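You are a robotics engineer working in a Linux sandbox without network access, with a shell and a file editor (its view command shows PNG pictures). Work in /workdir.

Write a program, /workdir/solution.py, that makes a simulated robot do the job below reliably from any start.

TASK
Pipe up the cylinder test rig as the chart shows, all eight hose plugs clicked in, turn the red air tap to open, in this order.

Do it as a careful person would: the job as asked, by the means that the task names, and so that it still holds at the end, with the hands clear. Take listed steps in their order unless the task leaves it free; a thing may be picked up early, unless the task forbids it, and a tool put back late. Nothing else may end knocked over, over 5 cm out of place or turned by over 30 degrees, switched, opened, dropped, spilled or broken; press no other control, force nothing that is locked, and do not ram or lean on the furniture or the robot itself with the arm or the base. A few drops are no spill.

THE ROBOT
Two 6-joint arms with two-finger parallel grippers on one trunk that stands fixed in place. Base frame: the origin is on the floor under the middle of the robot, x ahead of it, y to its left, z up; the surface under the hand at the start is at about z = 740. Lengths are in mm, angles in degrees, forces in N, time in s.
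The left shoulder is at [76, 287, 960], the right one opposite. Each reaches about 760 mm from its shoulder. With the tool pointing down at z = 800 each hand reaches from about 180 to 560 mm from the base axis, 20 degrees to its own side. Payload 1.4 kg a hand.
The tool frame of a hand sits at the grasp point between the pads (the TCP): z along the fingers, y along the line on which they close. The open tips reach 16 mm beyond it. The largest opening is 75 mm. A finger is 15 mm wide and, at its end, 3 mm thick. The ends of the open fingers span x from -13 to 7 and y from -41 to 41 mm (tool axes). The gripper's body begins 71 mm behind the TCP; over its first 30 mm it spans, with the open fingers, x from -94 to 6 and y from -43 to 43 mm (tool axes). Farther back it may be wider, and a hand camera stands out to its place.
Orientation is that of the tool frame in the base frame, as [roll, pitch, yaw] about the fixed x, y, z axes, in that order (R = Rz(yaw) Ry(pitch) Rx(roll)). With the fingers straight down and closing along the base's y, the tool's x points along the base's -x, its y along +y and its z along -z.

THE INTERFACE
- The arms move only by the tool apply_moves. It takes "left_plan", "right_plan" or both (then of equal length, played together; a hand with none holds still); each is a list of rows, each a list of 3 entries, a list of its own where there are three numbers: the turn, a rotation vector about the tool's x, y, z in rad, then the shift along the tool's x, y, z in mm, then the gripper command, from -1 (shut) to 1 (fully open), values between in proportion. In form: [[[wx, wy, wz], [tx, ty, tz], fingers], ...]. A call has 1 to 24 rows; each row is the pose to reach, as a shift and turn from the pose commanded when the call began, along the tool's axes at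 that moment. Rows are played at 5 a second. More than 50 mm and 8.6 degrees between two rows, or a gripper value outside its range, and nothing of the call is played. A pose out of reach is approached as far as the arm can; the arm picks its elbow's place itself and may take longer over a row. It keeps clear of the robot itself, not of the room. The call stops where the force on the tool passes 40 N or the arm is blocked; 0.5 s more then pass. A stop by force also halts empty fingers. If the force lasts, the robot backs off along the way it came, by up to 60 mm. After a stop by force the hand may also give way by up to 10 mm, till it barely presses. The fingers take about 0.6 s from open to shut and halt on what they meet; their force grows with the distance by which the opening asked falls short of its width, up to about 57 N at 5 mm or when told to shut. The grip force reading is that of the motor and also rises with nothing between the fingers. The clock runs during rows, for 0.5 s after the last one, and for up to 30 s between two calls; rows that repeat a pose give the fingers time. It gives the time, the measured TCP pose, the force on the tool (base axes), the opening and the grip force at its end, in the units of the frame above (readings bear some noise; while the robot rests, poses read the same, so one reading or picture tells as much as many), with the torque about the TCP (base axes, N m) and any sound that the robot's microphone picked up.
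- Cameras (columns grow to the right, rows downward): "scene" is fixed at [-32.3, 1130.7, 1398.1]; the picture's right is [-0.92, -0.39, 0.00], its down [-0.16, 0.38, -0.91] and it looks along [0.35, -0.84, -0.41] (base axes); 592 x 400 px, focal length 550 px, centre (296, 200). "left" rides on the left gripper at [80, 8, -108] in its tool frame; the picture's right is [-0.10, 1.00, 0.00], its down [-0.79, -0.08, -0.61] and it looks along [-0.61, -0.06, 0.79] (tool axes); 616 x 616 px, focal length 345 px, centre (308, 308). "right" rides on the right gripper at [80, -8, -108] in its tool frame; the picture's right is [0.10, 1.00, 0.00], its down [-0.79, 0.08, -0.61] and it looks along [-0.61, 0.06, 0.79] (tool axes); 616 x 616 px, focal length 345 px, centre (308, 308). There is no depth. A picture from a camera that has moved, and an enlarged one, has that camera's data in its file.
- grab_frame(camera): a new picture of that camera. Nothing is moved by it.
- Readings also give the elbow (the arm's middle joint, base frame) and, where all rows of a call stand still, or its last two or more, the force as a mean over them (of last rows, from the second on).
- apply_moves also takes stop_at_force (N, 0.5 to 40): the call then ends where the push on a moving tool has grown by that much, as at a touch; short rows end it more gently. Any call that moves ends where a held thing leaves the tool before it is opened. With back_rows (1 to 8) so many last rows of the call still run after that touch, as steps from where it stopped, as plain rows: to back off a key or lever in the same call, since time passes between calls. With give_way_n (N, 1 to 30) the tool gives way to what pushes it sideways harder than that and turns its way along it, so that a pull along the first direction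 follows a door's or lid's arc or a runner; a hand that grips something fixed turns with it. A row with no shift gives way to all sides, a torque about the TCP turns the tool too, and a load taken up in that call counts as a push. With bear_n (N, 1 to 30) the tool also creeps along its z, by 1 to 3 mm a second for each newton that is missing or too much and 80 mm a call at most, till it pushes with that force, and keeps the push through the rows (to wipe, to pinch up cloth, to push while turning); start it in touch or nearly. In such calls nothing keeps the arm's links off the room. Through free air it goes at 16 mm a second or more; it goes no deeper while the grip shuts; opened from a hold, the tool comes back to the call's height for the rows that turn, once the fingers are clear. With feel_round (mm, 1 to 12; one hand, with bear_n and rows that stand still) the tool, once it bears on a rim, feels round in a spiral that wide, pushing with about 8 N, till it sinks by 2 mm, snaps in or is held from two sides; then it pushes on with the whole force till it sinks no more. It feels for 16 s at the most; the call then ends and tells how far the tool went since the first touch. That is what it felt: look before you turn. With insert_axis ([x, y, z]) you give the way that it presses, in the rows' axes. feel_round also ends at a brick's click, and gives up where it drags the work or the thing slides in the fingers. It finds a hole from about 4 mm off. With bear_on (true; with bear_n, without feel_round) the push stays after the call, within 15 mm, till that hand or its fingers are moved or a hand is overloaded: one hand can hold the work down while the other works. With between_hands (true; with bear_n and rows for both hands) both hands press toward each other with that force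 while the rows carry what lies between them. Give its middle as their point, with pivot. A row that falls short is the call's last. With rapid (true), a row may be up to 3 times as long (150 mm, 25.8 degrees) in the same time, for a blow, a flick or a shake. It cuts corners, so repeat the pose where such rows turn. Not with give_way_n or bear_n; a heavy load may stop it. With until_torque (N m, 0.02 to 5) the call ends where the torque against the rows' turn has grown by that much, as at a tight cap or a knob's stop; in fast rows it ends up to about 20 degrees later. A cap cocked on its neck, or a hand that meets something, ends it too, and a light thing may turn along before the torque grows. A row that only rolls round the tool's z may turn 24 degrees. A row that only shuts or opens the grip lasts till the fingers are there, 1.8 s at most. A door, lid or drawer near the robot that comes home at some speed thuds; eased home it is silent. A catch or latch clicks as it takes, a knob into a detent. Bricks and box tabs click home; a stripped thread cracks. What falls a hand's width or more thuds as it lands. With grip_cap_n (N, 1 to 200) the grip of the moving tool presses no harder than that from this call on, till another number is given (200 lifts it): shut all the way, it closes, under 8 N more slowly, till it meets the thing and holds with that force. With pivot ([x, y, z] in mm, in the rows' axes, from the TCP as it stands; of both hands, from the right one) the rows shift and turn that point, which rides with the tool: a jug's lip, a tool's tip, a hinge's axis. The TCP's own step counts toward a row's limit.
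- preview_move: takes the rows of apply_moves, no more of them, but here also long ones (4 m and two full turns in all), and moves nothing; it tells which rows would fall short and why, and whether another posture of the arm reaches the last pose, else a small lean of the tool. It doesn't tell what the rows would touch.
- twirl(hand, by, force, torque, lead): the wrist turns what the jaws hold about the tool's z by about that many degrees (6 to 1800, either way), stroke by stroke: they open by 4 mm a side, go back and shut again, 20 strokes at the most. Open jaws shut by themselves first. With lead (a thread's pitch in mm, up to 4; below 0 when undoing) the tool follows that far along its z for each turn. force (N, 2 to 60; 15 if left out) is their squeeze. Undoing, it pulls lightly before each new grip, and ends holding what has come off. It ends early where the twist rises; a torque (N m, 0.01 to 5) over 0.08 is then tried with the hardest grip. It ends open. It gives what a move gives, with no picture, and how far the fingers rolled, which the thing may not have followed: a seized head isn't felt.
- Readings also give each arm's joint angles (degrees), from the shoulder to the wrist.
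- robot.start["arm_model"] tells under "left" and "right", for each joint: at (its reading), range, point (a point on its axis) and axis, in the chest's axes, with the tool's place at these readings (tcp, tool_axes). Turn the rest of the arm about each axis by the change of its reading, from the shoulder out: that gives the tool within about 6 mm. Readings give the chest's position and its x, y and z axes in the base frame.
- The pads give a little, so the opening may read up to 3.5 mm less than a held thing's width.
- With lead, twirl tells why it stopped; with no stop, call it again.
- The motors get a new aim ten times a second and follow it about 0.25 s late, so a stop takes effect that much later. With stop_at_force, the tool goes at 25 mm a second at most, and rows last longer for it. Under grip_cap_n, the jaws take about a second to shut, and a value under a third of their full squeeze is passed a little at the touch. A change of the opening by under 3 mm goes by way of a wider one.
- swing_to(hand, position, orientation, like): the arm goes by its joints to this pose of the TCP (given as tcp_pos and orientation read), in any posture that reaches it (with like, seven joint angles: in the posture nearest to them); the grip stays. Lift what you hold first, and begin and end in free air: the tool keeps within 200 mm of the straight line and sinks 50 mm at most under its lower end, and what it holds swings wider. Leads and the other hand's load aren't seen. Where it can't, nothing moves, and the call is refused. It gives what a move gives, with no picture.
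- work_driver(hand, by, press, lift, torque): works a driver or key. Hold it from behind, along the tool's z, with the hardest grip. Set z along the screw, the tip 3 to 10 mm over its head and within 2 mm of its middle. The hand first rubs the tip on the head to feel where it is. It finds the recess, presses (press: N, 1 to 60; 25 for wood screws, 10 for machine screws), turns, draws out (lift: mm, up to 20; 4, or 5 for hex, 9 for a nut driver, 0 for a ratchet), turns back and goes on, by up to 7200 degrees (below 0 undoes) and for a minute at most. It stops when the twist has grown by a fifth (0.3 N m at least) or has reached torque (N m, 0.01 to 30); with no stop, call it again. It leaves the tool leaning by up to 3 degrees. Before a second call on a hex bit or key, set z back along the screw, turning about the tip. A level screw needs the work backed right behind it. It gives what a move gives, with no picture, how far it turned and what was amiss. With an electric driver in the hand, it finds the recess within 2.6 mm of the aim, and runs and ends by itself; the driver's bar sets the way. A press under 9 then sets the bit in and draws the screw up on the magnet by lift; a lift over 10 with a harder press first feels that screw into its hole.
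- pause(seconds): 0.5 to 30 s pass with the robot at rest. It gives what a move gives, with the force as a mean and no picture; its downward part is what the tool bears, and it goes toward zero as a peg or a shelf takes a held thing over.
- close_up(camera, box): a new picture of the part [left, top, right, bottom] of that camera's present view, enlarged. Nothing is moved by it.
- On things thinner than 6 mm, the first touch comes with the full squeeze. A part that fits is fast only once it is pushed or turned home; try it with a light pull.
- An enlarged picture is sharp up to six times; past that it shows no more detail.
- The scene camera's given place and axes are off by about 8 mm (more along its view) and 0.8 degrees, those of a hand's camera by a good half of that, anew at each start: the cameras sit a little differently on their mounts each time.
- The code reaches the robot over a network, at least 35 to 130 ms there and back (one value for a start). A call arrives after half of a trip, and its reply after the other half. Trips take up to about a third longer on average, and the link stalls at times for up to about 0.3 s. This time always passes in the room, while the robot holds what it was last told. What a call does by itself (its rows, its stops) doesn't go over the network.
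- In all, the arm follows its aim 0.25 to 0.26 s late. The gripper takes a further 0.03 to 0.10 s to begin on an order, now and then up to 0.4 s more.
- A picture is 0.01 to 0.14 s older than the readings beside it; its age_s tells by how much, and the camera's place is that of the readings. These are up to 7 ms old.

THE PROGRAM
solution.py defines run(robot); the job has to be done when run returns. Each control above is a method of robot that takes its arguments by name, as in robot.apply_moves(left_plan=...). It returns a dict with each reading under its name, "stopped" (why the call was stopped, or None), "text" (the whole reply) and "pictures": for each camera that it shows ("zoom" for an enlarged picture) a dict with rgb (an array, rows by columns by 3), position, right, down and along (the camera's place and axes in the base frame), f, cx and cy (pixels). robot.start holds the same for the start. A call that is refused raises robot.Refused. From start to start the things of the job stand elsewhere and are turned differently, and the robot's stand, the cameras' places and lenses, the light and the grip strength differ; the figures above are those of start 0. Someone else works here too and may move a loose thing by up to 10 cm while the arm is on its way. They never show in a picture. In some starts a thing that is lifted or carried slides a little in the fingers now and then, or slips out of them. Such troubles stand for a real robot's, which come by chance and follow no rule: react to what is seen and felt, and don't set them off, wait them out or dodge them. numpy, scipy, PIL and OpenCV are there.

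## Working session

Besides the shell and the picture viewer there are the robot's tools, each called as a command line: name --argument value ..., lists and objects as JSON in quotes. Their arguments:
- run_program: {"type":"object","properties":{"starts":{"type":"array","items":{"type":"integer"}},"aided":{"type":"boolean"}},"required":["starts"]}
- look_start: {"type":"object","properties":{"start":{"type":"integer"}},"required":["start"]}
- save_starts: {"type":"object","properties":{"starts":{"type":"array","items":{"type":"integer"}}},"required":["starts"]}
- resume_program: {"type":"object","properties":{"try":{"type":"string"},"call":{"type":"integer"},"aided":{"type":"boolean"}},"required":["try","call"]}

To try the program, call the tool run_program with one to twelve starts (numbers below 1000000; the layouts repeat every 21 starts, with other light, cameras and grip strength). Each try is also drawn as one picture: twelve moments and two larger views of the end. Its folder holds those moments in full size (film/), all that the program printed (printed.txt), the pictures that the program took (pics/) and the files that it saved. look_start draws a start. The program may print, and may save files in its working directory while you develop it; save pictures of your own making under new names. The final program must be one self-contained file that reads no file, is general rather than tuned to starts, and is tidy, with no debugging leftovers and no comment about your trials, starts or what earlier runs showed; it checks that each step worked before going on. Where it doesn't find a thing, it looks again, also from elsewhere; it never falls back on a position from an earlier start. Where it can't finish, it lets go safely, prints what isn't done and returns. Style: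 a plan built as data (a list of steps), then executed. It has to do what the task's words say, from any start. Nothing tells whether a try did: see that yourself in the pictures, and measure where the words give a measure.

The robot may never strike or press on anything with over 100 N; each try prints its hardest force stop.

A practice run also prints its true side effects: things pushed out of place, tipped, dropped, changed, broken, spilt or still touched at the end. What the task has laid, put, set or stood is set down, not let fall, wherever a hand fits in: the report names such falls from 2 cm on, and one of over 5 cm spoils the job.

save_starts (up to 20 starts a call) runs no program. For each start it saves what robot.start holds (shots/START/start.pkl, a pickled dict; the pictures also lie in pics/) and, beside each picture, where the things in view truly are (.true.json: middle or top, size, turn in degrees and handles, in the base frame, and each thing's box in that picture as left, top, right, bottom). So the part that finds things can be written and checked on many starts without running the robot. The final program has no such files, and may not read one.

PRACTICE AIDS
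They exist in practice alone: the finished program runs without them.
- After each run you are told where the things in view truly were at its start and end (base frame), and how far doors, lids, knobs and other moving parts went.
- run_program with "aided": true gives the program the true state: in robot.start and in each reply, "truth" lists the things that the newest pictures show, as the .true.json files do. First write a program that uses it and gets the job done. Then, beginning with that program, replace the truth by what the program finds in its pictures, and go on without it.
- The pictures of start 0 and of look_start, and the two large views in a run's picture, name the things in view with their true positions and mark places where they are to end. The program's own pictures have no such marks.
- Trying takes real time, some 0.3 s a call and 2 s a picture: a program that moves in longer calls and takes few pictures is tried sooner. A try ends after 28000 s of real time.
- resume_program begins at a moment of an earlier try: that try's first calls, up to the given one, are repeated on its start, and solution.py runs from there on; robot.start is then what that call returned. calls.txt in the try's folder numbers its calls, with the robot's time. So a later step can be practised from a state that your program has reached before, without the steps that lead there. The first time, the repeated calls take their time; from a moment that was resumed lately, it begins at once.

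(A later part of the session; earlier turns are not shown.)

```bash
cd /workdir; cat src/d_hand.py src/e_room.py; cat /tmp/t2.py /tmp/t4.py
```

```text
# ---------------------------------------------------------------- a hand and its camera

class Setback(Exception):
    """A step didn't work out as planned."""


def picture_axes(picture):
    return turn(turn_vector(np.array([picture[k] for k in ("right", "down", "along")]).T))


def find_fingertips(pictures):
    """The pixels of both open fingertips: the dark that stays while the background moves."""
    grey = np.max([blur(rgb.max(2), 0.6) for rgb in pictures], 0)[220:360, 160:460]
    grey = cv2.resize(grey, None, fx=4, fy=4, interpolation=cv2.INTER_CUBIC)
    dark = grey < 0.6 * np.percentile(grey, 8) + 0.4 * np.median(grey[:100])
    dark = cv2.morphologyEx(dark.astype(np.uint8), cv2.MORPH_OPEN, np.ones((5, 5)))
    count, labels, stats, _ = cv2.connectedComponentsWithStats(dark)
    tips = []
    for k in sorted(range(1, count), key=lambda k: -stats[k, cv2.CC_STAT_AREA])[:2]:
        top = stats[k, cv2.CC_STAT_TOP]
        column = np.nonzero(labels[top:top + 20] == k)[1].mean()
        tips.append(((column + 0.5) / 4 + 159.5, top / 4 + 219.5))
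    return np.array(sorted(tips))


@lru_cache
def gripper_balls(sign, opening):
    """Balls (x, y, z, radius) in the tool's frame that stand for the gripper and its camera."""
    fingers = []
    for z in (16, 8, -2, -10, -17, -26, -34, -38, -42, -46, -50, -55):
        back = np.interp(z, (-55, -34, -17, -2, 8, 16), (-98, -46, -32, -21, -11, -4))
        thick = 2 + 0.35 * (16 - z)
        rim = [(x, y) for x in (6, back) for y in np.linspace(1, thick, 2 + int(thick / 15))]
        rim += [(x, thick) for x in np.arange(back + 15, 0, 15 if z > -35 else 40)]
        fingers += [(x, side * (opening / 2 + y), z, 1) for x, y in rim for side in (-1, 1)]
    body = [(x, y, -76, 10) for x in range(-91, 0, 22) for y in range(-36, 37, 24)]
    wrist = [(-44, 0, z, 31) for z in range(-110, -200, -25)] + [(-44, 0, -230, 55)]
    camera = [(x, 0, -124, 6) for x in range(0, 70, 15)] + [(86, 8 * sign, -120, 18)]
    return np.array(fingers + body + wrist + camera, float)


def placed(balls, p, R):
    return np.c_[p + balls[:, :3] @ R.T, balls[:, 3]]


def box_gap(balls, boxes):
    """The least gap between balls and boxes (given by two corners), below 0 where they meet."""
    X = balls[:, None, :3]
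    out = np.maximum(boxes[:, :3] - X, X - boxes[:, 3:])
    gaps = np.linalg.norm(np.maximum(out, 0), axis=2) + np.minimum(out.max(2), 0)
    return (gaps - balls[:, 3:]).min()


def ball_gap(balls, others):
    return (cdist(balls[:, :3], others[:, :3]) - balls[:, 3:] - others[:, 3]).min()


class Hand:
    """An arm, moved in the rig's frame. Its errors are learned from pictures of the rig."""

    # Joint offsets, turn and shift of the shoulder, turn and shift of the camera.
    DOUBT = np.r_[[2.5] * 6, np.radians([1, 1, 5]), 300, 300, 6, np.radians([0.5] * 3), [4] * 3]
    # How far each joint trails its command, and over how long a way that builds up (degrees).
    PLAY = np.array([0.22, 0.55, 0.28, 0.27, 0.27, 0.22])
    ONSET = np.array([0.22, 0.14, 0.12, 0.4, 0.35, 0.25])
    # How stiffly each joint holds its command, in N m per radian.
    STIFFNESS = np.array([80.0, 80, 80, 10, 10, 10])
    # The most by which each gives under the weight and the pull of a hose (degrees).
    GIVE = np.array([2.0, 2.5, 2.5, 3.5, 3.5, 3.5])
    # The robot's own stand and shoulders, in its base frame.
    BODY = np.array([[-300, -450, 800, 152, 450, 850], [0, 255, 800, 112, 330, 985],
                     [0, -330, 800, 112, -255, 985]])

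    def __init__(self, robot, side):
        start = robot.start
        self.robot, self.side, self.sign = robot, side, 1 if side == "left" else -1
        self.chain = Chain(start["arm_model"][side], np.array(start["chest position"]))
        self.clicks = 0
        self.read(start)
        self.command, self.trend, self.slack, self.grip = self.q, np.zeros(6), self.PLAY, 1.0
        p, R = self.chain.pose(self.q)
        picture = start["pictures"][side]
        self.mount = R.T @ picture_axes(picture), R.T @ (picture["position"] - p)
        self.errors, self.sightings, self.fingertips = np.zeros(18), [], None
        self.gains, self.held, self.trail, self.missed = np.ones(3), None, [], []
        self.home = np.array([20.0 * self.sign, 20, 85, 50, 90, 0])

    def read(self, reply):
        value = lambda name: np.array(reply[f"{self.side}_{name}"], float)
        R = Rotation.from_euler("xyz", value("orientation"), degrees=True).as_matrix()
        self.q = self.chain.solve(value("tcp_pos"), R, value("joint angles")[self.chain.used])[0]
        self.opening, self.reply = float(value("opening")), reply
        self.clicks += "snap" in str(reply.get("heard"))

    # What the joint readings mean.

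    def pose(self, q=None, errors=None):
        errors = self.errors if errors is None else errors
        p, R = self.chain.pose((self.q if q is None else q) + errors[:6])
        base, shoulder = turn(errors[6:9]), self.chain.points[0]
        return base @ (p - shoulder) + shoulder + errors[9:12], base @ R

    def limits(self, margin):
        """The joints' ranges. A joint that is truly farther on than it reads stops earlier."""
        offsets = 1.5 * self.errors[:6]
        return (self.chain.low + margin - np.minimum(offsets, 0),
                self.chain.high - margin - np.maximum(offsets, 0))

    def joints(self, p, R, near=None, margin=1.0):
        """The joint readings at which the tool has a pose, or None if it can't have it."""
        base, shoulder = turn(self.errors[6:9]), self.chain.points[0]
        q, miss = self.chain.solve(base.T @ (p - shoulder - self.errors[9:12]) + shoulder,
                                   base.T @ R, self.q if near is None else near,
                                   self.limits(margin), self.errors[:6])
        return q if miss < 0.5 and self.body_gap(q) > margin - 2 else None

    def body_gap(self, q):
        """How much nearer to the robot's body the gripper may come than at these readings."""
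        return box_gap(placed(gripper_balls(self.sign, 45), *self.chain.pose(q)), self.BODY) - 16

    def stance(self, ahead, aside, height, lean):
        """The joint readings for a place before the robot, so far to the hand's own side."""
        place = np.array([ahead, self.sign * aside, height], float)
        return self.chain.solve(place, attitude(0, lean), self.home, self.limits(3))[0]

    def camera_on_tool(self, errors=None):
        errors = self.errors if errors is None else errors
        return turn(errors[12:15]) @ self.mount[0], self.mount[1] + errors[15:]

    def camera(self, q=None, errors=None):
        (p, R), (axes, place) = self.pose(q, errors), self.camera_on_tool(errors)
        return R @ axes, p + R @ place

    def misfit(self, sighting, errors=None):
        q, R, t, weight = sighting
        axes, place = self.camera(q, errors)
        return weight @ np.r_[cv2.Rodrigues(axes @ R.T)[0][:, 0], place - t]

    def learn(self):
        """Fits the errors to the sightings of the rig and the fingertips, leaving out strays."""
        def misses(scaled):
            errors = scaled * self.DOUBT
            parts = [scaled] + [self.misfit(sighting, errors) for sighting in self.sightings]
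            if self.fingertips:
                picture, half, seen = self.fingertips
                tips = np.array([[5.6, -half, 16], [5.6, half, 16]])
                off = View(picture, *self.camera_on_tool(errors)).pixels(tips) - seen
                parts += [off.mean(0) / 0.6, (off[1] - off[0]) / [1.5, 0.6]]
            return np.concatenate(parts)
        fit = least_squares(misses, self.errors / self.DOUBT, loss="soft_l1", f_scale=2,
                            max_nfev=12, ftol=1e-3)
        self.errors = fit.x * self.DOUBT
        misfits = [np.linalg.norm(self.misfit(sighting)) for sighting in self.sightings]
        if len(misfits) > 3 and max(misfits) > 12:
            del self.sightings[np.argmax(misfits)]
            self.learn()

    # Looking.

    def look(self):
        """A new picture, taken at rest. Where it shows the rig, the hand learns from it."""
        for _ in range(6):
            before = self.q
            self.read(self.robot.pause(seconds=0.5))
            if np.abs(self.q - before).max() < 0.3:
                break
        picture = self.robot.grab_frame(camera=self.side)["pictures"][self.side]
        view = View(picture, *self.camera())
        fitted, agreeing, information = RIG.fit(view, NEAR_REACHES, 0.4, 2.5)
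        known = self.fingertips and agreeing >= 60
        if not known:
            fitted, agreeing, information = RIG.search(view, 5, 10)
        if known or agreeing > 130:
            self.gains = RIG.white(fitted) if agreeing > 130 else self.gains
            self.sight(fitted, information)
            view.R, view.t = self.camera()
        view.rgb = view.rgb * self.gains.astype(np.float32)
        return view

    def sight(self, view, information):
        doubt = np.linalg.inv(information + 1e-6 * np.eye(6))
        doubt += np.diag([np.radians(0.12) ** 2] * 3 + [0.5 ** 2] * 3)
        weight = np.linalg.inv(np.linalg.cholesky(doubt))
        self.sightings = self.sightings[:8] + self.sightings[8:][-16:]
        self.sightings.append((self.q, view.R, view.t, weight))
        self.learn()

    def zoom(self, view, X, size):
        """An enlarged part of the present view, so many mm wide around a point."""
        half = int(np.clip(size / 2 * view.f / view.depth(X), 52, 300))
        u, v = (int(c) for c in np.clip(view.pixels(X), half, len(view.rgb) - half))
        reply = self.robot.close_up(camera=self.side, box=[u - half, v - half, u + half, v + half])
        near = View(reply["pictures"]["zoom"], view.R, view.t)
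        near.rgb = near.rgb * self.gains.astype(np.float32)
        return near

    # Moving.

    def play(self, commands):
        """Plays joint commands as rows; tells whether all of them ran."""
        ends = [self.command] + [np.clip(q, self.chain.low, self.chain.high) for q in commands]
        commands = [q for a, b in zip(ends, ends[1:]) for q in self.sweep(b, 40, a)]
        for first in range(0, len(commands), 24):
            batch = commands[first:first + 24]
            p0, R0 = self.chain.pose(self.command)
            rows = [[turn_vector(R0.T @ R).tolist(), (R0.T @ (p - p0)).tolist(), self.grip]
                    for p, R in map(self.chain.pose, batch)]
            try:
                self.read(self.robot.apply_moves(**{f"{self.side}_plan": rows}))
            except self.robot.Refused as refusal:
                raise Setback(f"a move was refused: {refusal}")
            self.command = batch[-1]
            if self.reply["stopped"] or "out of reach" in self.reply["text"]:
                self.command, self.trend = self.q, np.zeros(6)
                return False
        return True

    def lead(self):
        """By how much the commands lead the joints to bear the load, apart from their play."""
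        return np.clip(self.command - self.q - self.trend * self.slack, -self.GIVE, self.GIVE)

    def follow(self, way, rest=1):
        """Goes through joint readings, taking up each joint's play where it turns back."""
        lead, before, commands = self.lead(), self.q, []
        for q in way:
            change = np.where(np.abs(q - before) > 0.03, q - before, 0)
            self.trend, before = np.clip(self.trend + change / self.ONSET, -1, 1), q
            commands.append(q + lead + self.trend * self.slack)
        self.trail += way if self.held else []
        if not self.play(commands + commands[-1:] * rest):
            raise Setback(self.reply["stopped"] or f"the {self.side} hand fell short")
        if self.held and not self.has_plug():
            raise Setback(f"the {self.held.colour} plug has slipped out of the fingers")

    def line(self, p, R, step=30.0, begin=None):
        """Joint readings along a straight way to a pose, or None if it leaves the reach."""
        q = self.q if begin is None else begin
        p0, R0 = self.pose(q)
        by = turn_vector(R0.T @ R)
        count = int(apart(p0, R0, p, R) / step) + 1
        way = []
        for part in np.arange(1, count + 1) / count:
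            q = self.joints(p0 + part * (p - p0), R0 @ turn(part * by), q)
            if q is None:
                return None
            way.append(q)
        return way

    def sweep(self, goal, step=30.0, begin=None):
        """Joint readings along the way on which all joints turn evenly to the goal."""
        q = self.q if begin is None else begin
        pieces = 1 + int(np.abs(goal - q).max() / 10)
        poses = [self.chain.pose(q + part * (goal - q)) for part in np.linspace(0, 1, pieces + 1)]
        longest = max(apart(*a, *b) for a, b in zip(poses, poses[1:]))
        count = int(pieces * longest / step) + 1
        return [q + part * (goal - q) for part in np.arange(1, count + 1) / count]

    def move(self, p, R=None, step=30.0):
        way = self.line(p, self.pose()[1] if R is None else R, step)
        if way is None:
            raise Setback(f"the {self.side} hand can't reach there")
        self.follow(way)

    def settle(self, p, R, within=0.8, tries=4):
        """Nudges the tool till it reads a pose closely, and learns the joints' play there."""
        goal = self.joints(p, R)
        for _ in range(0 if goal is None else tries):
            (now, axes), trend = self.pose(), self.trend
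            off = np.linalg.norm(p - now) + 40 * np.linalg.norm(turn_vector(R @ axes.T))
            if off < within + 0.4:
                break
            self.follow([self.q + 0.8 * (goal - self.q)])
            change = self.trend - trend
            self.slack = np.clip(self.slack - (self.q - goal) * change / (change ** 2 + 1.5),
                                 0.2 * self.PLAY, 1.6 * self.PLAY)

    def spring(self, point, force, torque=np.zeros(3)):
        """By how much the joints' commands must lead for a force at a point of the tool."""
        p, R, points, axes = self.chain.links(self.q + self.errors[:6])
        moments = np.cross(axes, p + R @ point - points) @ force / 1000 + axes @ torque
        return np.degrees(moments / self.STIFFNESS)

    def relax(self):
        """Takes back whatever the hand presses or pulls with."""
        self.play([self.q] * 2)
        self.trend = np.zeros(6)

    def has_plug(self):
        return bool(self.held) and self.opening > ON_PLUG - 4

    def set_fingers(self, opening):
        grip = float(np.clip(opening / 37.5 - 1, -1, 1))
        if grip != self.grip:
            self.grip = grip
            self.play([self.command] * 3)


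def viewpoint(hand, target, yaw, lean, distance, above=20):
    """The tool pose at which the camera sees a target so many degrees off its fingers' side."""
    R, angle = attitude(yaw, lean), np.radians(37.6 - above)
    way = np.array([-np.sin(angle), 0, np.cos(angle)])
    return target - R @ (distance * way + hand.mount[1]), R


def find_rig(hand):
    """Searches the table before the robot for the rig; tells whether it was found."""
    picture = hand.robot.grab_frame(camera=hand.side)["pictures"][hand.side]
    R, t = hand.camera(errors=np.zeros(18))
    best = None, 130, None
    for x, y in itertools.product((480, 580, 380), (-100, 0, -200, 100, -300)):
        best = max(best, RIG.search(View(picture, R, t - [x, y, 0]), 2, 40), key=lambda fit: fit[1])
        if best[1] > 200:
            break
    if best[0] is None:
        return False
    hand.errors[9:11] = (best[0].t - t)[:2]
    hand.sight(best[0], best[2])
    return True
# ---------------------------------------------------------------- keeping clear

def arch(one, other):
    """Balls around a hose whose plugs stand upright with their middles at two places."""
    a, b, t = one + PLUG_REAR * UP, other + PLUG_REAR * UP, np.linspace(0, 1, 15)[:, None]
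    height = 1.86 * np.sqrt(max(HOSE_LENGTH ** 2 - (b - a) @ (b - a), 0))
    line = a + (b - a) * t * t * (3 - 2 * t) + height * t * (1 - t) * UP
    return np.c_[line, 6 + 16 * np.sin(np.pi * t)]


class Room:
    """What a hand keeps clear of: hard things, and the hoses that stand on the rig."""

    # Table, the rig's plate, tap, the tray and its parts, the neighbouring table.
    BOXES = np.r_[RIG.blocks, [[-280, -900, 600, 400, 900, TABLE_Z],
                               [-190, -34, 700, 25, 263, PLATE_Z], [-26, -26, 780, 26, 26, 809],
                               [-225, -490, 700, 45, -305, 755], [-200, -470, 700, 30, -335, 795],
                               [-400, 525, 600, 400, 900, 800]]]

    def __init__(self):
        self.seated, self.hoses = [], {}

    def hard_gap(self, balls):
        plugs = [np.r_[socket(port) - [8, 8, 0], socket(port) + [8, 8, 33]] for port in self.seated]
        chart = np.maximum((balls[:, :3] - [50, 0, TABLE_Z]) @ [-0.82, 0, 0.57],
                           np.abs(balls[:, 1] - 117) - 220)
        return min(box_gap(balls, np.vstack([self.BOXES] + plugs)), (chart - balls[:, 3]).min())

    def soft_gap(self, balls):
        hoses = [arch(*ends) for ends in self.hoses.values()]
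        return ball_gap(balls, np.vstack([[0, 0, 0, 0]] + hoses))

    def allows(self, hand, p, R, opening, gap=2.0):
        """Whether the gripper fits in at a pose and the arm reaches it."""
        return (self.hard_gap(placed(gripper_balls(hand.sign, opening), p, R)) > gap
                and hand.joints(p, R, hand.home, margin=2) is not None)

    def is_free(self, hand, p, R):
        """Whether the arm reaches a pose and the gripper is well clear of everything there."""
        return (self.soft_gap(placed(gripper_balls(hand.sign, hand.opening), p, R)) > 22
                and self.allows(hand, p, R, hand.opening, gap=20))

    def shortfall(self, hand, way, trailing):
        """By how much a way passes nearer to things than it should."""
        if min(map(hand.body_gap, way[1:])) < min(hand.body_gap(way[0]), 0):
            return np.inf
        shape, poses = gripper_balls(hand.sign, hand.opening), [hand.pose(q) for q in way]
        if hand.held:
            shape = np.r_[shape, np.c_[hand.held.at(np.array([-20.0, -5, 10])), [7, 8, 8]]]
        gaps = []
        for p, R in poses:
            balls = placed(shape, p, R)
            if trailing:
                hanging = p + np.outer((20, 45, 75), -UP) + 52 * trailing * R[:, 1]
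                hanging[:, 2] = np.maximum(hanging[:, 2], TABLE_Z + 40)
                balls = np.r_[balls, np.c_[hanging, [12] * 3]]
            gaps.append((self.hard_gap(balls), self.soft_gap(balls)))
        gaps, wanted = np.array(gaps), 20
        for end in (0, -1):
            away = np.array([[np.linalg.norm(p - poses[end][0])] for p, _ in poses])
            wanted = np.minimum(wanted, gaps[end] - 2 + 0.25 * away)
        return np.maximum(wanted - gaps, 0).max(0) @ [1, 0.25]


def ways(hand, goal):
    """Ways to the joint readings of a goal: straight, and over higher or nearer corners."""
    def exits(q):
        p, R = hand.pose(q)
        shifts = (60 * UP, 130 * UP, 200 * UP, 60 * UP - 70 * EX, 150 * UP - 70 * EX)
        lines = [[]] + [hand.line(p + shift, R, begin=q) for shift in shifts]
        return [[q] + line for line in lines if line is not None]
    for out, into in itertools.product(exits(hand.q), exits(goal)):
        for corners in ([out[-1], into[-1]], [out[-1], hand.stance(300, 200, 1050, 20), into[-1]]):
            across = [q for a, b in zip(corners, corners[1:]) for q in hand.sweep(b, begin=a)]
            yield out + across + into[-2::-1]


def travel(hand, p, R, trailing=0):
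    """Goes to a pose by a clear way; a hose's other end may hang on the trailing side."""
    goal = hand.joints(p, R, hand.home)
    if goal is None:
        raise Setback(f"the {hand.side} hand can't reach there")
    least, best = 15, None
    for way in sorted(ways(hand, goal), key=len):
        shortfall = ROOM.shortfall(hand, way, trailing)
        if shortfall < least - 0.5:
            least, best = shortfall, way
        if least < 0.5:
            break
    if best is None:
        raise Setback(f"the {hand.side} hand has no clear way")
    hand.slack = (hand.slack + hand.PLAY) / 2
    hand.follow(best[1:])
    if not hand.held:
        hand.command = hand.q + hand.trend * hand.slack


ROOM = Room()
import pickle,sys,numpy as np,glob,json
from PIL import Image
exec(open('/workdir/final_044.py').read())
np.set_printoptions(precision=1,suppress=True)
class R_: pass
S=pickle.load(open('/workdir/shots/0/start.pkl','rb'))
SN=pickle.load(open('/workdir/runs/046_start91/snap.pkl','rb'))
st,seated,hoses,off,start=SN[max(SN)]
r=R_(); r.start={**S,**start}; h=Hand(r,'right'); h.__dict__.update(st['right'])
for f in ['045_start91/pics/406_zoom','045_start91/pics/410_zoom','045_start91/pics/416_zoom','047_start91/pics/437_zoom','047_start91/pics/442_zoom','047_start91/pics/447_zoom','047_start91/pics/453_zoom','047_start91/pics/458_zoom']:
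    pic=json.load(open(f'runs/{f}.json')); pic['rgb']=np.array(Image.open(f'runs/{f}.png').convert('RGB'))
    Rc=picture_axes(pic); Rt=Rc@h.mount[0].T; pt=np.array(pic['position'])-Rt@h.mount[1]
    q=h.chain.solve(pt,Rt,np.array([8.7,5,157.7,-16.9,44,-44.5]))[0]; p,R=h.pose(q)
    v=View(pic,*h.camera_on_tool()); v.rgb=v.rgb*h.gains.astype(np.float32)
    s=np.radians(63); prior=Plug('blue',[-2,0,11.5],-np.array([np.sin(s),0,np.cos(s)]),spread([6,.8,6],[22,1.5,22]))
    pl=find_plugs(v,prior,v.depth(prior.middle),gripped=True)[0]
    w=pl.carried(p,R)
    print(f,'q',q,'held',pl.middle,'a%.1f b%.1f s%.2f'%(np.degrees(np.arctan2(-pl.axis[0],-pl.axis[2])),np.degrees(np.arcsin(pl.axis[1])),pl.score),'tip',w.at(PLUG_TIP)-socket('C'),'lean',np.degrees(w.axis[:2]),'tool',np.degrees(turn_vector(R@attitude(70,0).T)))
print(h.chain.low,h.chain.high,h.errors[:6],h.limits(0))
import pickle,sys,numpy as np,glob,json,time
from PIL import Image
exec(open('/workdir/solution.py').read())
np.set_printoptions(precision=1,suppress=True)
class R_: pass
S=pickle.load(open('/workdir/shots/0/start.pkl','rb'))
SN=pickle.load(open('/workdir/runs/046_start91/snap.pkl','rb'))
st,seated,hoses,off,start=SN[max(SN)]
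r=R_(); r.start={**S,**start}; h=Hand(r,'right'); h.__dict__.update(st['right'])
for f in ['045_start91/pics/406_zoom','045_start91/pics/410_zoom','045_start91/pics/416_zoom','047_start91/pics/437_zoom','047_start91/pics/442_zoom','047_start91/pics/447_zoom','047_start91/pics/453_zoom','047_start91/pics/458_zoom']:
    pic=json.load(open(f'runs/{f}.json')); pic['rgb']=np.array(Image.open(f'runs/{f}.png').convert('RGB'))
    v=View(pic,*h.camera_on_tool()); v.rgb=v.rgb*h.gains.astype(np.float32)
    h.look=lambda:None; h.zoom=lambda *a:v
    out=[]
    for m,a in (([-1.4,0,11],63.4),([-2,0,11.5],62),([3.8,0,7.8],55.7)):
        s=np.radians(a); h.held=Plug('blue',m,-np.array([np.sin(s),0,np.cos(s)]),None)
        try: look_at_held(h)
        except Setback: out.append('setback'); continue
        pl=h.held; out.append(f'{pl.middle} a%.1f s%.2f'%(np.degrees(np.arctan2(-pl.axis[0],-pl.axis[2])),pl.score))
    print(f,out)
```

```bash
cd /workdir; cat src/f_grip.py src/g_job.py
```

```text
# ---------------------------------------------------------------- handling a plug

def heading(yaw):
    return np.array([np.cos(np.radians(yaw)), np.sin(np.radians(yaw)), 0])


def frame(axis, facing):
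    side = unit(np.cross(axis, facing))
    return np.c_[axis, np.cross(side, axis), side]


def pose_for(held, middle, axis, facing):
    """The tool pose that gives a held plug a place and axis, the fingers facing one way."""
    R = frame(axis, facing) @ frame(held.axis, UP).T
    return middle - R @ held.middle, R


def over_socket(held, port, yaw, height, shift=0.0):
    """The tool pose with the held plug upright, its tip at a height over a socket."""
    return pose_for(held, socket(port) + (height - PLUG_TIP) * UP + shift, UP, heading(yaw))


def socket_yaw(hand, held, port):
    """The first heading from which the hand can put a held plug into a socket, if any."""
    return next((yaw for yaw in APPROACHES[port] if all(
        ROOM.allows(hand, *over_socket(held, port, yaw, height), AROUND_PLUG)
        for height in (-SEAT_DEPTH, 30))), None)


class Grip(NamedTuple):
    """A way to take a plug."""
    held: Plug              # how the plug would lie in the fingers
    facing: np.ndarray      # the side of the plug toward which the fingers point
    p: np.ndarray           # the tool's place and axes at the grip
    R: np.ndarray
    way_in: np.ndarray      # from there to where the open fingers begin their approach
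    opening: float = AROUND_PLUG


def fitting_grip(hand, plug, held, facing, gap=2.0):
    """That grip on a plug, if the fingers get there along their length or more from above."""
    p, R = pose_for(held, plug.middle, plug.axis, facing)
    if (ROOM.allows(hand, p, R, AROUND_PLUG, gap)
            and all(apart(p, R, *pose) > 15 for pose in hand.missed)):
        for back, up in ((45, 0), (27, 15), (20, 24)):
            way_in = up * UP - back * R[:, 2]
            if all(ROOM.allows(hand, p + part * way_in, R, AROUND_PLUG, gap) for part in (0.5, 1)):
                return Grip(held, facing, p, R, way_in)
    return None


def grips(hand, plug, facings, slants, depths=(11.5, 13, 14.5), rises=(0,), port=None):
    """The ways to take a plug; with a port, only those in which it can be plugged in there.

    The slant is the angle from the fingers' direction to the plug's tip, the depth how far
    out along the fingers its axis lies, the rise how far behind its middle it is gripped.
    """
    facings = [facing for facing in facings if abs(facing @ plug.axis) < 0.8]
    for slant, rise, facing, depth in itertools.product(np.radians(slants), rises, facings, depths):
        axis = -np.array([np.sin(slant), 0, np.cos(slant)])
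        held = Plug(plug.colour, [-2, 0, depth] - rise * axis, axis, spread([1.5, 0.4, 1.5], 2))
        grip = fitting_grip(hand, plug, held, facing)
        if grip and (port is None or socket_yaw(hand, held, port) is not None):
            yield grip


def between_neighbours(hand, plug, ways, plugs):
    """Those of the grips on a plug whose fingers, opened wide or little, miss the other plugs."""
    others = [np.c_[other.at(np.array([-22.0, -9, -3, 3, 13])), [3, 7.5, 7.5, 7.5, 6]]
              for other in plugs if np.linalg.norm(other.middle - plug.middle) > 10]
    others = np.vstack([[0, 0, 0, 0]] + others)
    for grip, opening in ((grip, opening) for grip in ways
                          for opening in (AROUND_PLUG, CLOSE_TO_PLUG)):
        if ball_gap(placed(gripper_balls(hand.sign, opening), grip.p, grip.R), others) > 1.5:
            yield grip._replace(opening=opening)


def is_loose(view, plug):
    """Whether a plug in a view is another than those in the sockets."""
    ray = unit(plug.middle - view.t)
    return all(np.linalg.norm(np.cross(ray, seat(port) - view.t)) > 10 for port in ROOM.seated)


def loose_plugs(hand, view, prior, size, least=0.48):
    """The loose plugs that agree with a prior, in an enlarged part of the view."""
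    near = hand.zoom(view, prior.middle, size)
    return [plug for plug in find_plugs(near, prior, near.depth(prior.middle))
            if plug.score > least and is_loose(view, plug)]


def lift(hand, height):
    """Raises the hand; far out, where the wrist can bend no more, it leans forward for that."""
    p, R = hand.pose()
    for lean in np.radians((0, 5, 10, 20, 30, 45)):
        way = hand.line(p + height * UP, turn(-lean * EY) @ R, step=12 + height / 10)
        if way:
            return hand.follow(way)
    raise Setback(f"the {hand.side} hand can't rise there")


def last_look(hand, plug):
    """Where a plug right before the fingers is now."""
    if RIG.hides(hand.camera()[1], plug.at(np.array([-14.0]))).any():
        return plug
    off, least = (3, 0.48) if plug.middle[2] > PLATE_Z + 10 else (7, 0.6)
    prior = Plug(plug.colour, plug.middle, plug.axis, spread([off, off, 1.5], [7, 7, 3]))
    plugs = loose_plugs(hand, hand.look(), prior, 110, least)
    if not plugs:
        raise Setback(f"the {plug.colour} plug is no longer where it was seen")
    return min(plugs, key=lambda other: np.linalg.norm(other.middle - plug.middle))


def take(hand, plug, choices):
    """Grips a plug in the first way that choices gives for it and lifts it, if there is one."""
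    planned = next(choices(plug), None)
    if not planned:
        return False
    hand.set_fingers(planned.opening)
    travel(hand, planned.p + planned.way_in, planned.R)
    plug = last_look(hand, plug)
    grip = fitting_grip(hand, plug, planned.held, planned.facing, gap=0)
    if not grip:
        grip = next(choices(plug), None)
        if not grip:
            return False
        hand.set_fingers(grip.opening)
        travel(hand, grip.p + grip.way_in, grip.R)
    hand.move(grip.p + grip.way_in / 2, grip.R, step=15)
    hand.settle(grip.p + grip.way_in / 2, grip.R, within=2)
    hand.move(grip.p, grip.R, step=7)
    hand.settle(grip.p, grip.R, within=1.2, tries=2)
    p, R = hand.pose()
    if (grip.p - p) @ R[:, 2] < 4:
        hand.set_fingers(0)
    if abs(hand.opening - ON_PLUG) > 2.5:
        hand.missed.append((grip.p, grip.R))
        raise Setback(f"the fingers don't get round the {plug.colour} plug")
    hand.missed = []
    found = plug.carried(-R.T @ p, R.T)
    hand.held = Plug(plug.colour, found.middle * [1, 0, 1], unit(found.axis * [1, 0, 1]),
                     grip.held.doubt)
    hand.trail = [hand.q]
    lift(hand, 30)
    return True


def carry_upright(hand, places, yaw=None):
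    """Carries the held plug upright through places, turning the hand to a heading on the way."""
    facing = hand.pose()[1] @ frame(hand.held.axis, UP)[:, 1]
    final = facing if yaw is None else heading(yaw)
    for part, place in zip(np.linspace(0, 1, len(places)), places):
        hand.move(*pose_for(hand.held, np.array(place), UP, (1 - part) * facing + part * final),
                  step=20)


def look_at_held(hand):
    """Measures how the held plug lies in the fingers, where it may have slid or turned."""
    held = hand.held
    view = hand.look()
    p, R = hand.pose()
    near = hand.zoom(view, p + R @ held.middle, 85)
    near.R, near.t = hand.camera_on_tool()
    plugs = []
    for shift, degrees in ((6, 22), (1.2, 3)):
        prior = Plug(held.colour, held.middle * [1, 0, 1], held.axis,
                     spread([shift, 0.8, shift], [degrees, 1.5, degrees]))
        if all(plug.score < 0.75 for plug in plugs):
            plugs += find_plugs(near, prior, near.depth(held.middle), gripped=True)
    if all(plug.score < 0.55 for plug in plugs):
        raise Setback(f"the {held.colour} plug doesn't sit well in the fingers")
    hand.held = max(plugs, key=lambda plug: plug.score)


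def tip_depth(hand):
    """How far the held plug's tip is below the sockets' rims."""
    p, R = hand.pose()
    return SOCKET_Z - (p + R @ hand.held.at(PLUG_TIP))[2]


def press_in(hand, port):
    """Lowers the held plug and, if it finds the hole, presses it home.

    Tells whether it has clicked and then holds against a light pull.
    """
    tip, (p, R), above = hand.held.at(PLUG_TIP), hand.pose(), hand.q
    begin, lead, clicks = tip_depth(hand), hand.lead(), hand.clicks

    def push(depth, force):
        q = hand.joints(p + (begin - depth) * UP, R, margin=0)
        if q is None:
            raise Setback(f"socket {port} is out of reach")
        play = np.clip(3 * (q - above), -hand.slack, hand.slack)
        return q + lead + play + hand.spring(tip, -force * UP)

    def ease(depth, force):
        command = push(depth, force)
        hand.play([(hand.command + command) / 2, command])

    hand.play([push(-1, 0), push(1, 0), push(3, 0), push(4, 2), push(4, 4), push(4, 4)])
    in_hole = tip_depth(hand) > 2.5
    for force in np.arange(7, 27, 2.4):
        if in_hole and hand.clicks == clicks:
            ease(min(tip_depth(hand) + 1, SEAT_DEPTH + 1), force)
    if in_hole:
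        ease(SEAT_DEPTH, 0)
        ease(min(tip_depth(hand) - 2, SEAT_DEPTH - 3), -5)
    holds = hand.clicks > clicks and tip_depth(hand) > SEAT_DEPTH - 5
    ease(SEAT_DEPTH if holds else tip_depth(hand) if in_hole else -6, 0)
    hand.trend = np.zeros(6)
    return holds


def plug_in(hand, port, hose):
    """Clicks the held plug, which is above a socket, into it and lets it go."""
    for ahead, aside in ((0, 0), (2.5, 0), (-2.5, 0), (0, 2.5), (0, -2.5), (5, 0), (-5, 0)):
        look_at_held(hand)
        yaw = socket_yaw(hand, hand.held, port)
        if yaw is None:
            raise Setback(f"the {hand.held.colour} plug has turned in the fingers")
        shift = ahead * heading(yaw) + aside * heading(yaw + 90)
        hand.move(*over_socket(hand.held, port, yaw, 12, shift), step=12)
        hand.move(*over_socket(hand.held, port, yaw, 4, shift), step=5)
        hand.settle(*over_socket(hand.held, port, yaw, 4, shift), tries=6)
        if press_in(hand, port):
            ROOM.seated.append(port)
            ends = [seat(end) for end in (hose.cylinder, hose.valve) if end in ROOM.seated]
            free_end = socket(port) + 54 * heading(yaw + 84 * hose.trailing) - 19 * UP
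            ROOM.hoses[hose] = (ends + [free_end])[:2]
            return release(hand, -heading(yaw) + 0.5 * UP)
        # A plug that is cocked in the hole only comes free once it is upright.
        look_at_held(hand)
        for height in (-tip_depth(hand), 25):
            hand.move(*over_socket(hand.held, port, yaw, height), step=8)
    raise Setback(f"the {hand.held.colour} plug doesn't click into {port}")


def release(hand, away):
    """Opens the fingers and draws them off the plug."""
    hand.held = None
    hand.set_fingers(AROUND_PLUG)
    p, R = hand.pose()
    for distance in (30, 70):
        way = hand.line(p + distance * unit(away), R, step=15)
        if way:
            hand.follow(way, rest=0)


def let_go(hand):
    """Frees the fingers. A plug that they still hold is first taken back the way it came."""
    try:
        hand.relax()
        if hand.has_plug():
            here = np.abs(np.array(hand.trail) - hand.q).max(1).argmin()
            hand.follow(hand.trail[here::-1])
    except Setback as setback:
        print(f"putting the plug back: {setback}")
    try:
        gap = ROOM.hard_gap(placed(gripper_balls(hand.sign, 0), *hand.pose()))
        if hand.grip == -1 or hand.sightings and gap < 15:
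            release(hand, 0.3 * UP - hand.pose()[1][:, 2])
    except Setback as setback:
        print(f"letting go: {setback}")
# ---------------------------------------------------------------- finding the hoses

class Lying(NamedTuple):
    """A hose on the table: its plugs, points along its tube, whether the other lies over it."""
    plugs: list
    marks: np.ndarray
    covered: bool

    def room(self, places):
        return cdist(places, self.marks).min(1, initial=np.inf)


def covered_colours(hand, view, plugs):
    """The colours of the hoses that lie under the other one in a view."""
    blue, yellow = trace_tubes(view, hand.sign, plugs).values()
    meeting = blue[cdist(blue, yellow).min(1, initial=np.inf) < 16]
    if not len(meeting):
        return set()
    middle = (meeting.min(0) + meeting.max(0)) / 2
    near = hand.zoom(view, middle, 70 + 1.3 * np.ptp(meeting, axis=0).max())
    return lower_tubes(near, hand.sign, plugs, near.f / near.depth(middle))


def survey(hand, colour):
    """How the hose of a colour and the other hose lie on the hand's side of the table."""
    def lying(name):
        return Lying([plug for plug in plugs if plug.colour == name][:2],
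                     np.vstack([marks[name] for marks in traces]), name in covered)

    views, plugs, covered = [], [], set()
    for aside, lean in itertools.product((270, 200, 320), (-5, 22)):
        aside += hand.sign * (RIG_MIDDLE[1] - hand.errors[10])
        travel(hand, *hand.pose(hand.stance(300, aside, 1000, lean)))
        hand.set_fingers(75)
        views.append(hand.look())
        found = plugs + [plug for plug in lying_plugs(views[-1]) if is_loose(views[-1], plug)]
        plugs = []
        for plug in sorted(found, key=lambda plug: -plug.score):
            if (plug.score > 0.52 and beside_rig(plug.middle, hand.sign, 0, 430)
                    and ROOM.hard_gap(np.r_[plug.middle, 0][None]) > 3
                    and all(np.linalg.norm(plug.middle - other.middle) > 13 for other in plugs)):
                plugs.append(plug)
        covered |= covered_colours(hand, views[-1], plugs)
        if lean > 0 and sum(plug.colour == colour for plug in plugs) > 1:
            break
    traces = [trace_tubes(view, hand.sign, plugs) for view in views]
    return tuple(map(lying, sorted(COLOURS, key=lambda name: name != colour)))


def other_leg(plug, plugs, along=80.0):
    """How far to the left of a plug, seen toward its hose, the hose's other leg runs."""
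    return sum(np.cross(plug.axis, other.at(along) - plug.middle)[2] for other in plugs)


def lies_open(plugs):
    """Whether both plugs of a hose are seen, with its legs side by side and not crossed."""
    if len(plugs) < 2 or plugs[0].axis @ plugs[1].axis < 0.6:
        return False
    gaps = [other_leg(plugs[0], plugs, along) for along in (0.0, 60.0)]
    return min(gaps) > 20 or max(gaps) < -20


def look_from(hand, target, yaw, lean, nearest):
    """A view of a target from one side, or None where the hand has no room for that."""
    for distance in nearest + np.arange(0, 100, 30):
        pose = viewpoint(hand, target, yaw, lean, distance, above=14)
        if ROOM.is_free(hand, *pose):
            travel(hand, *pose)
            return hand.look()
    return None


def pin_down(hand, priors, yaw):
    """Looks at the rig from several sides, and yields the loose plugs on which two looks agree.

    Each prior comes with the width to search; a later one is for where the first fits badly.
    """
    seen = []
    for turned, lean in ((-25, 35), (20, 40), (0, 15), (-55, 35), (50, 35), (-5, 55)):
        hand.set_fingers(AROUND_PLUG)
< truncated lines 343-401 >
... 0], spot.doubt), [-UP],
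                             HANDY_SLANTS[:1])) for x in (-12, 12))

    here, offers = hand.pose()[0], []
    along = np.arange(-20, 130, 15.0)
    gaps = np.outer((0, 0.5, 1), np.interp(along, (0, 125), (100, 50)))
    for x, y, yaw in itertools.product(range(-230, -20, 20), range(195, 400, 20),
                                       (0, -15, 15, -30, 30, -60, 60, -90, 90, -120, 120)):
        spot = Plug(hand.held.colour, [x, RIG_MIDDLE[1] + hand.sign * y, TABLE_Z + HEX_R],
                    heading(yaw), spread(3, 5))
        covers = spot.at(along) + side * gaps[..., None] * np.cross(UP, spot.axis)
        way = np.linalg.norm((spot.middle - here)[:2])
        cost = 0.5 * way + 2.5 * abs(yaw) + crowding(hand, covers.reshape(-1, 3), other)
        if way > 30:
            offers += [(cost, spot, handy)] * (abs(yaw) < 20) + [(cost + awkward, spot, bool)]
    return (spot for _, spot, suits in sorted(offers, key=lambda offer: offer[0]) if suits(spot))


def lay_down(hand, other, side, awkward=2000):
    """Lays the held hose down on a free spot.

    Its free end is on the left (1) or right (-1) side. That lands first, and the held end is
    drawn away from it, so that the legs don't cross.
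    """
    higher = np.clip(hand.pose()[0][2] - TABLE_Z - 110, 0, 100)
    for spot in free_spots(hand, other, side, awkward):
        across = side * np.cross(UP, spot.axis)
        for slope, raised in ((0, 0), (0.18, 1), (0.35, 4)):
            axis = unit(spot.axis + slope * UP)
            down, R = pose_for(hand.held, spot.middle + raised * UP, axis, -UP)
            way = [down + 20 * spot.axis + 30 * across + 90 * UP, down + 25 * across + 30 * UP]
            top = way[0] + higher * UP, R @ turn(-np.radians(0.25 * higher) * EY)
            if (ROOM.allows(hand, down, R, AROUND_PLUG, gap=-3)
                    and all(ROOM.allows(hand, place, R, AROUND_PLUG) for place in way)
                    and ROOM.allows(hand, *top, AROUND_PLUG)):
                travel(hand, *top, side)
                for place, step in zip(way + [down + 8 * UP, down], (20, 15, 10, 4)):
                    hand.move(place, R, step)
                return release(hand, -R[:, 2])
    raise Setback("there is no free spot for the hose")


def shift_by_plug(hand, plug, ways, mine, other, whole=True, awkward=2000):
    """Moves a plug, or its whole hose, to a free spot; tells whether it could be gripped."""
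    if not take(hand, plug, partial(ways, hand, mine.plugs + other.plugs)):
        return False
    lift(hand, 160 if whole else 60)
    side = np.sign(np.cross(plug.axis, mine.marks - plug.middle)[:, 2].sum())
    lay_down(hand, other, side, awkward)
    return True


def tube_grips(hand, mine, other):
    """Ways to take a hose by its tube, near the middle."""
    out = cdist(mine.marks, [plug.middle for plug in mine.plugs] or [RIG_MIDDLE]).min(1)
    for place in mine.marks[np.argsort(-out)][:len(out) // 4:6]:
        bit = mine.marks[np.linalg.norm(mine.marks - place, axis=1) < 12, :2]
        widths, axes = np.linalg.eigh(np.cov(bit.T, ddof=0))
        if len(bit) > 15 and widths[1] > 4 * widths[0] and other.room([place])[0] > 18:
            tube = Plug(None, [*bit.mean(0), TABLE_Z + HEX_R], np.r_[axes[:, 1], 0], None)
            yield from grips(hand, tube, [-UP], (90, -90, 75, -75, 105, -105), depths=(11.5,))


def shift_by_tube(hand, mine, other):
    """Lifts a hose by its tube and lays it out on the table; tells whether it was gripped."""
    def cost(y):
        covers = itertools.product(range(-225, -60, 15), y + np.arange(-50, 51, 25), [TABLE_Z + 4])
        return crowding(hand, np.array(list(covers), float), other)

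    grip = next(tube_grips(hand, mine, other), None)
    if not grip:
        return False
    hand.set_fingers(AROUND_PLUG)
    travel(hand, grip.p + grip.way_in, grip.R)
    hand.move(grip.p, grip.R, step=10)
    hand.settle(grip.p - 3 * UP, grip.R, tries=2)
    hand.set_fingers(0)
    if hand.opening < 1.5:
        hand.missed.append((grip.p, grip.R))
        raise Setback("the fingers don't get round the tube")
    lift(hand, 200)
    lanes = RIG_MIDDLE[1] + hand.sign * np.array([280, 260, 300, 240, 320])
    y = min(lanes, key=cost)
    travel(hand, np.array([-190, y, TABLE_Z + 190]), attitude(-80 * hand.sign, 10))
    for x, height in ((-165, 110), (-70, 22)):
        hand.move(np.array([x, y, TABLE_Z + height]), step=15)
    release(hand, UP)
    return True


def sort_out(hand, hoses, wanted, count):
    """Shifts the first of two hoses, or else the other; an odd count tries its other plug first.

    The better plug is the wanted one or that with more room, but of crossed legs that whose
    hose points higher. The hose that isn't wanted yet only has to get out of the way.
    """
    def merit(plug):
        room = other.room([plug.middle])[0]
        return (plug is wanted and room > 15, room) if lies_open(mine.plugs) else plug.axis[2]

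    def by_plug(ways):
        light = lies_open(mine.plugs) and not mine.covered and count < 2
        return any(shift_by_plug(hand, plug, ways, mine, other, not (light and plug is wanted),
                                 2000 if wanted in mine.plugs else 100)
                   for plug in sorted(mine.plugs, key=merit, reverse=count % 2 == 0))

    for mine, other in (hoses, hoses[::-1]):
        if by_plug(easy_grips) or shift_by_tube(hand, mine, other) or by_plug(any_grips):
            return
    raise Setback("the hose lies out of reach")


def clear_rig(hand, colour, mine, other):
    """Takes a hose that lies loose on the rig back to the table."""
    on_rig = Plug(colour, RIG_MIDDLE + [-40, 70 * hand.sign, 0], np.zeros(3),
                  spread([70, 70, 14], [60, 60, 30]))
    if not any(shift_by_plug(hand, plug, any_grips, mine, other)
               for plug in pin_down(hand, [(on_rig, 330)], -40 * hand.sign)):
        raise Setback(f"no {colour} hose is to be found within reach")


def stand_aside(hand, plug, spot):
    """Stands the free end of a hose on an open spot of the rig's plate."""
    if not take(hand, plug, partial(any_grips, hand, [])):
        raise Setback(f"the free {plug.colour} plug can't be gripped")
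    carry_upright(hand, ((*plug.middle[:2], 850), (*spot, 850), (*spot, PLATE_Z - PLUG_TIP + 3)))
    release(hand, 0.3 * UP - hand.pose()[1][:, 2])


# ---------------------------------------------------------------- the steps

def park(hand, attempt=0):
    goal = hand.stance(280, 380, 1020, 0)
    if hand.sightings:
        travel(hand, *hand.pose(goal))
    else:
        hand.follow(hand.sweep(goal))


def get_bearings(hand, attempt):
    """Finds the rig and learns the arm's errors from pictures of it."""
    if hand.fingertips:
        return
    hand.sightings = []
    hand.set_fingers(75)
    hand.follow(hand.sweep(hand.stance(300, (50, -30, 150)[attempt % 3], 1030, 15)))
    if not find_rig(hand):
        raise Setback("the rig isn't in view")
    views = []
    for yaw, lean, distance in ((20, 10, 330), (0, 45, 260), (60, 45, 260), (55, 15, 300),
                                (20, -5, 340), (25, 50, 280), (40, 30, 320), (5, 30, 320)):
        p, R = viewpoint(hand, RIG_MIDDLE, -hand.sign * yaw, lean, distance)
        while ROOM.soft_gap(placed(gripper_balls(hand.sign, 75), p, R)) < 30:
            p = p + 10 * UP
        if len(hand.sightings) < 7 and ROOM.allows(hand, p, R, 75, gap=30):
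            travel(hand, p, R)
            views.append(hand.look())
    if len(hand.sightings) < 4:
        raise Setback("the rig is seen too poorly")
    tips = find_fingertips([view.picture["rgb"] for view in views])
    if len(tips) < 2:
        raise Setback("the fingertips aren't in view")
    hand.fingertips = views[-1].picture, hand.opening / 2 + 1.75, tips
    hand.learn()


def fetch_hose(hand, attempt, hose):
    """Takes a hose by the plug that leaves its other end on the trailing side.

    A hose that lies over it is first moved away, and so is the hose itself where its legs
    cross or the plug is awkward to grip. Tells how the other hose lies.
    """
    for shifts in range(8):
        mine, other = survey(hand, hose.colour)
        if not mine.plugs:
            if not shift_by_tube(hand, mine, other):
                clear_rig(hand, hose.colour, mine, other)
            continue
        covered = mine.covered and other.plugs
        plug = max(mine.plugs, key=lambda plug: hose.trailing * other_leg(plug, mine.plugs))
        choices = partial(handy_grips, hand, hose.cylinder, mine.plugs + other.plugs)
        if (lies_open(mine.plugs) and not covered or shifts > 5) and take(hand, plug, choices):
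            return other
        other_first = covered and (shifts % 2 or not other.covered)
        hoses = (other, mine) if other_first else (mine, other)
        sort_out(hand, hoses, plug, (attempt + shifts) // 2)
    raise Setback(f"the {hose.colour} hose can't be gripped for plugging in")


def way_down(hand, hose):
    """Looks how the held plug lies now, and gives the poses that bring it to the cylinder."""
    look_at_held(hand)
    port = hose.cylinder
    for yaw in APPROACHES[port] if socket_yaw(hand, hand.held, port) is not None else ():
        # The hanging end comes down a little way off, so that it doesn't land on the cylinder.
        aside = 25 * heading(yaw + 90 * hose.trailing)
        poses = [over_socket(hand.held, port, yaw, height, aside - back * heading(yaw))
                 for height, back in ((85, 40), (85, 0), (10, 0))]
        if all(ROOM.allows(hand, *pose, ON_PLUG) for pose in poses):
            return poses
    raise Setback(f"the {hose.colour} plug has turned in the fingers")


def first_plug(hand, attempt, hose):
    """Takes a hose from the table and plugs one end into the cylinder, or else lays it back."""
    if hose.cylinder in ROOM.seated or hose.valve in ROOM.seated:
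        return
    other = fetch_hose(hand, attempt, hose)
    try:
        lift(hand, 30)
        travel(hand, *way_down(hand, hose)[0], hose.trailing)
        _, high, low = way_down(hand, hose)
        hand.move(*high)
        hand.move(*low, step=15)
        plug_in(hand, hose.cylinder, hose)
    except Setback:
        if hand.has_plug():
            hand.relax()
            lift(hand, 100)
            lay_down(hand, other, hose.trailing)
        raise


def second_plug(hand, attempt, hose):
    """Takes the free end of a hose that stands on the rig and plugs it in, too."""
    fixed, port = sorted((hose.cylinder, hose.valve), key=lambda port: port not in ROOM.seated)
    if port in ROOM.seated:
        return
    if fixed not in ROOM.seated:
        raise Setback(f"the {hose.colour} hose isn't on the rig")
    near = Plug(hose.colour, ROOM.hoses[hose][1], UP, spread([15, 15, 10], [14, 14, 2]))
    far = Plug(hose.colour, socket(fixed) - 12 * UP, UP, spread([55, 55, 16], [30, 30, 12]))
    plug = next(pin_down(hand, [(near, 130), (far, 280)][attempt % 2:], hose.look_yaw), None)
    if plug is None:
        raise Setback(f"the free {hose.colour} plug isn't to be seen")
    ROOM.hoses[hose] = seat(fixed), plug.middle
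    # At a small slant the hose lies between the fingers' roots, and needs slack for that.
    has_slack = np.linalg.norm(socket(port) - socket(fixed)) < 130
    slants = (63, 60, 57, 54, 50, 45) if has_slack else (63, 60, 57)
    facings = [heading(yaw) for yaw in np.roll(hose.grip_yaws, -(attempt // 2))]
    if not take(hand, plug, partial(grips, hand, facings=facings, slants=slants, depths=(12.5,),
                                    rises=(0, 3, 5.5), port=port)):
        stand_aside(hand, plug, hose.open_spot)
        ROOM.hoses[hose] = seat(fixed), np.array([*hose.open_spot, PLATE_Z - PLUG_TIP])
        raise Setback(f"the free {hose.colour} plug had to be moved first")
    yaw = socket_yaw(hand, hand.held, port)
    if yaw is None:
        raise Setback(f"socket {port} is out of reach")
    carry_upright(hand, [(*plug.middle[:2], 860), *(hose.detour if port == hose.valve else ()),
                         socket(port) + 64 * UP - 30 * heading(yaw)], yaw)
    hand.move(*over_socket(hand.held, port, yaw, 25), step=15)
    plug_in(hand, port, hose)


def check_plugs(hand, attempt):
    """Strikes off the sockets in which no plug is to be seen any more."""
    shares = {port: [] for port in ROOM.seated}
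    for yaw, lean in ((10, 45), (35, 50), (60, 45), (25, 25)):
        view = look_from(hand, RIG_MIDDLE + 30 * UP, -hand.sign * yaw, lean, 320)
        for port in shares if view else ():
            uv = view.pixels(socket(port) + np.outer((1, 4, 9, 14, 19), UP))
            if view.shows(uv).all():
                shares[port].append(sample(colour_maps(view.rgb, 1.0)["warm"], uv[None]).mean())
    ROOM.seated = [port for port in shares if not shares[port] or np.median(shares[port]) > 0.45]


def tap_angle(hand, yaw):
    """How far the red handle is turned, in degrees, from the box that best fits a picture."""
    travel(hand, *viewpoint(hand, TAP_HANDLE, yaw, 30, 230, above=14))
    view = hand.zoom(hand.look(), TAP_HANDLE, 90)
    r, g, b = np.moveaxis(blur(view.rgb, 1.5), 2, 0)
    red = (r > 1.7 * g + 10) & (r > 1.5 * b + 10)
    corners = np.array(list(itertools.product((-26, 20), (-4, 4), (-10, 10))), float)

    def overlap(angle):
        uv = view.pixels(TAP_HANDLE + corners @ turn(UP * np.radians(angle)).T)
        box = cv2.fillConvexPoly(np.zeros(red.shape, np.uint8), cv2.convexHull(uv.astype(int)), 1)
        return (red & (box > 0)).sum() / (red | (box > 0)).sum()

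    angle = max(range(-110, 21), key=overlap)
    if overlap(angle) < 0.5:
        raise Setback("the tap's handle isn't in view")
    return angle


def open_tap(hand, attempt):
    """Turns the tap: first held by the handle's ends, then by its sides."""
    def at_tap(yaw, back=0):
        R = attitude(yaw, 53)
        return TAP_HANDLE + 2 * UP - R @ [-2, 0, 8 + back], R

    if len(ROOM.seated) < len(SOCKETS):
        raise Setback("the tap stays shut, since a plug is missing")
    for stroke in range(5):
        hand.set_fingers(66)
        angle = tap_angle(hand, (75, 55, 90)[attempt % 3])
        if angle < TAP_OPEN + 3 + stroke // 2:
            return
        first, last = (90 + min(angle, 0), 22) if angle > -45 else (90, 70)
        while first > 78 and hand.joints(*at_tap(first, 55), hand.home, margin=5) is None:
            first -= 3
        travel(hand, *at_tap(first, 55))
        hand.move(*at_tap(first, 25), step=15)
        hand.settle(*at_tap(first, 25), within=2)
        hand.move(*at_tap(first), step=8)
        hand.set_fingers(0)
        way = [hand.q]
        for yaw in np.linspace(first, last, 3 + int(abs(first - last) / 4))[1:]:
            way += hand.line(*at_tap(yaw), begin=way[-1]) or []
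        hand.follow(way[1:], rest=2)
        hand.relax()
        hand.set_fingers(66)
        hand.move(*at_tap(last, 55), step=15)
    raise Setback("the tap doesn't stay open")
```

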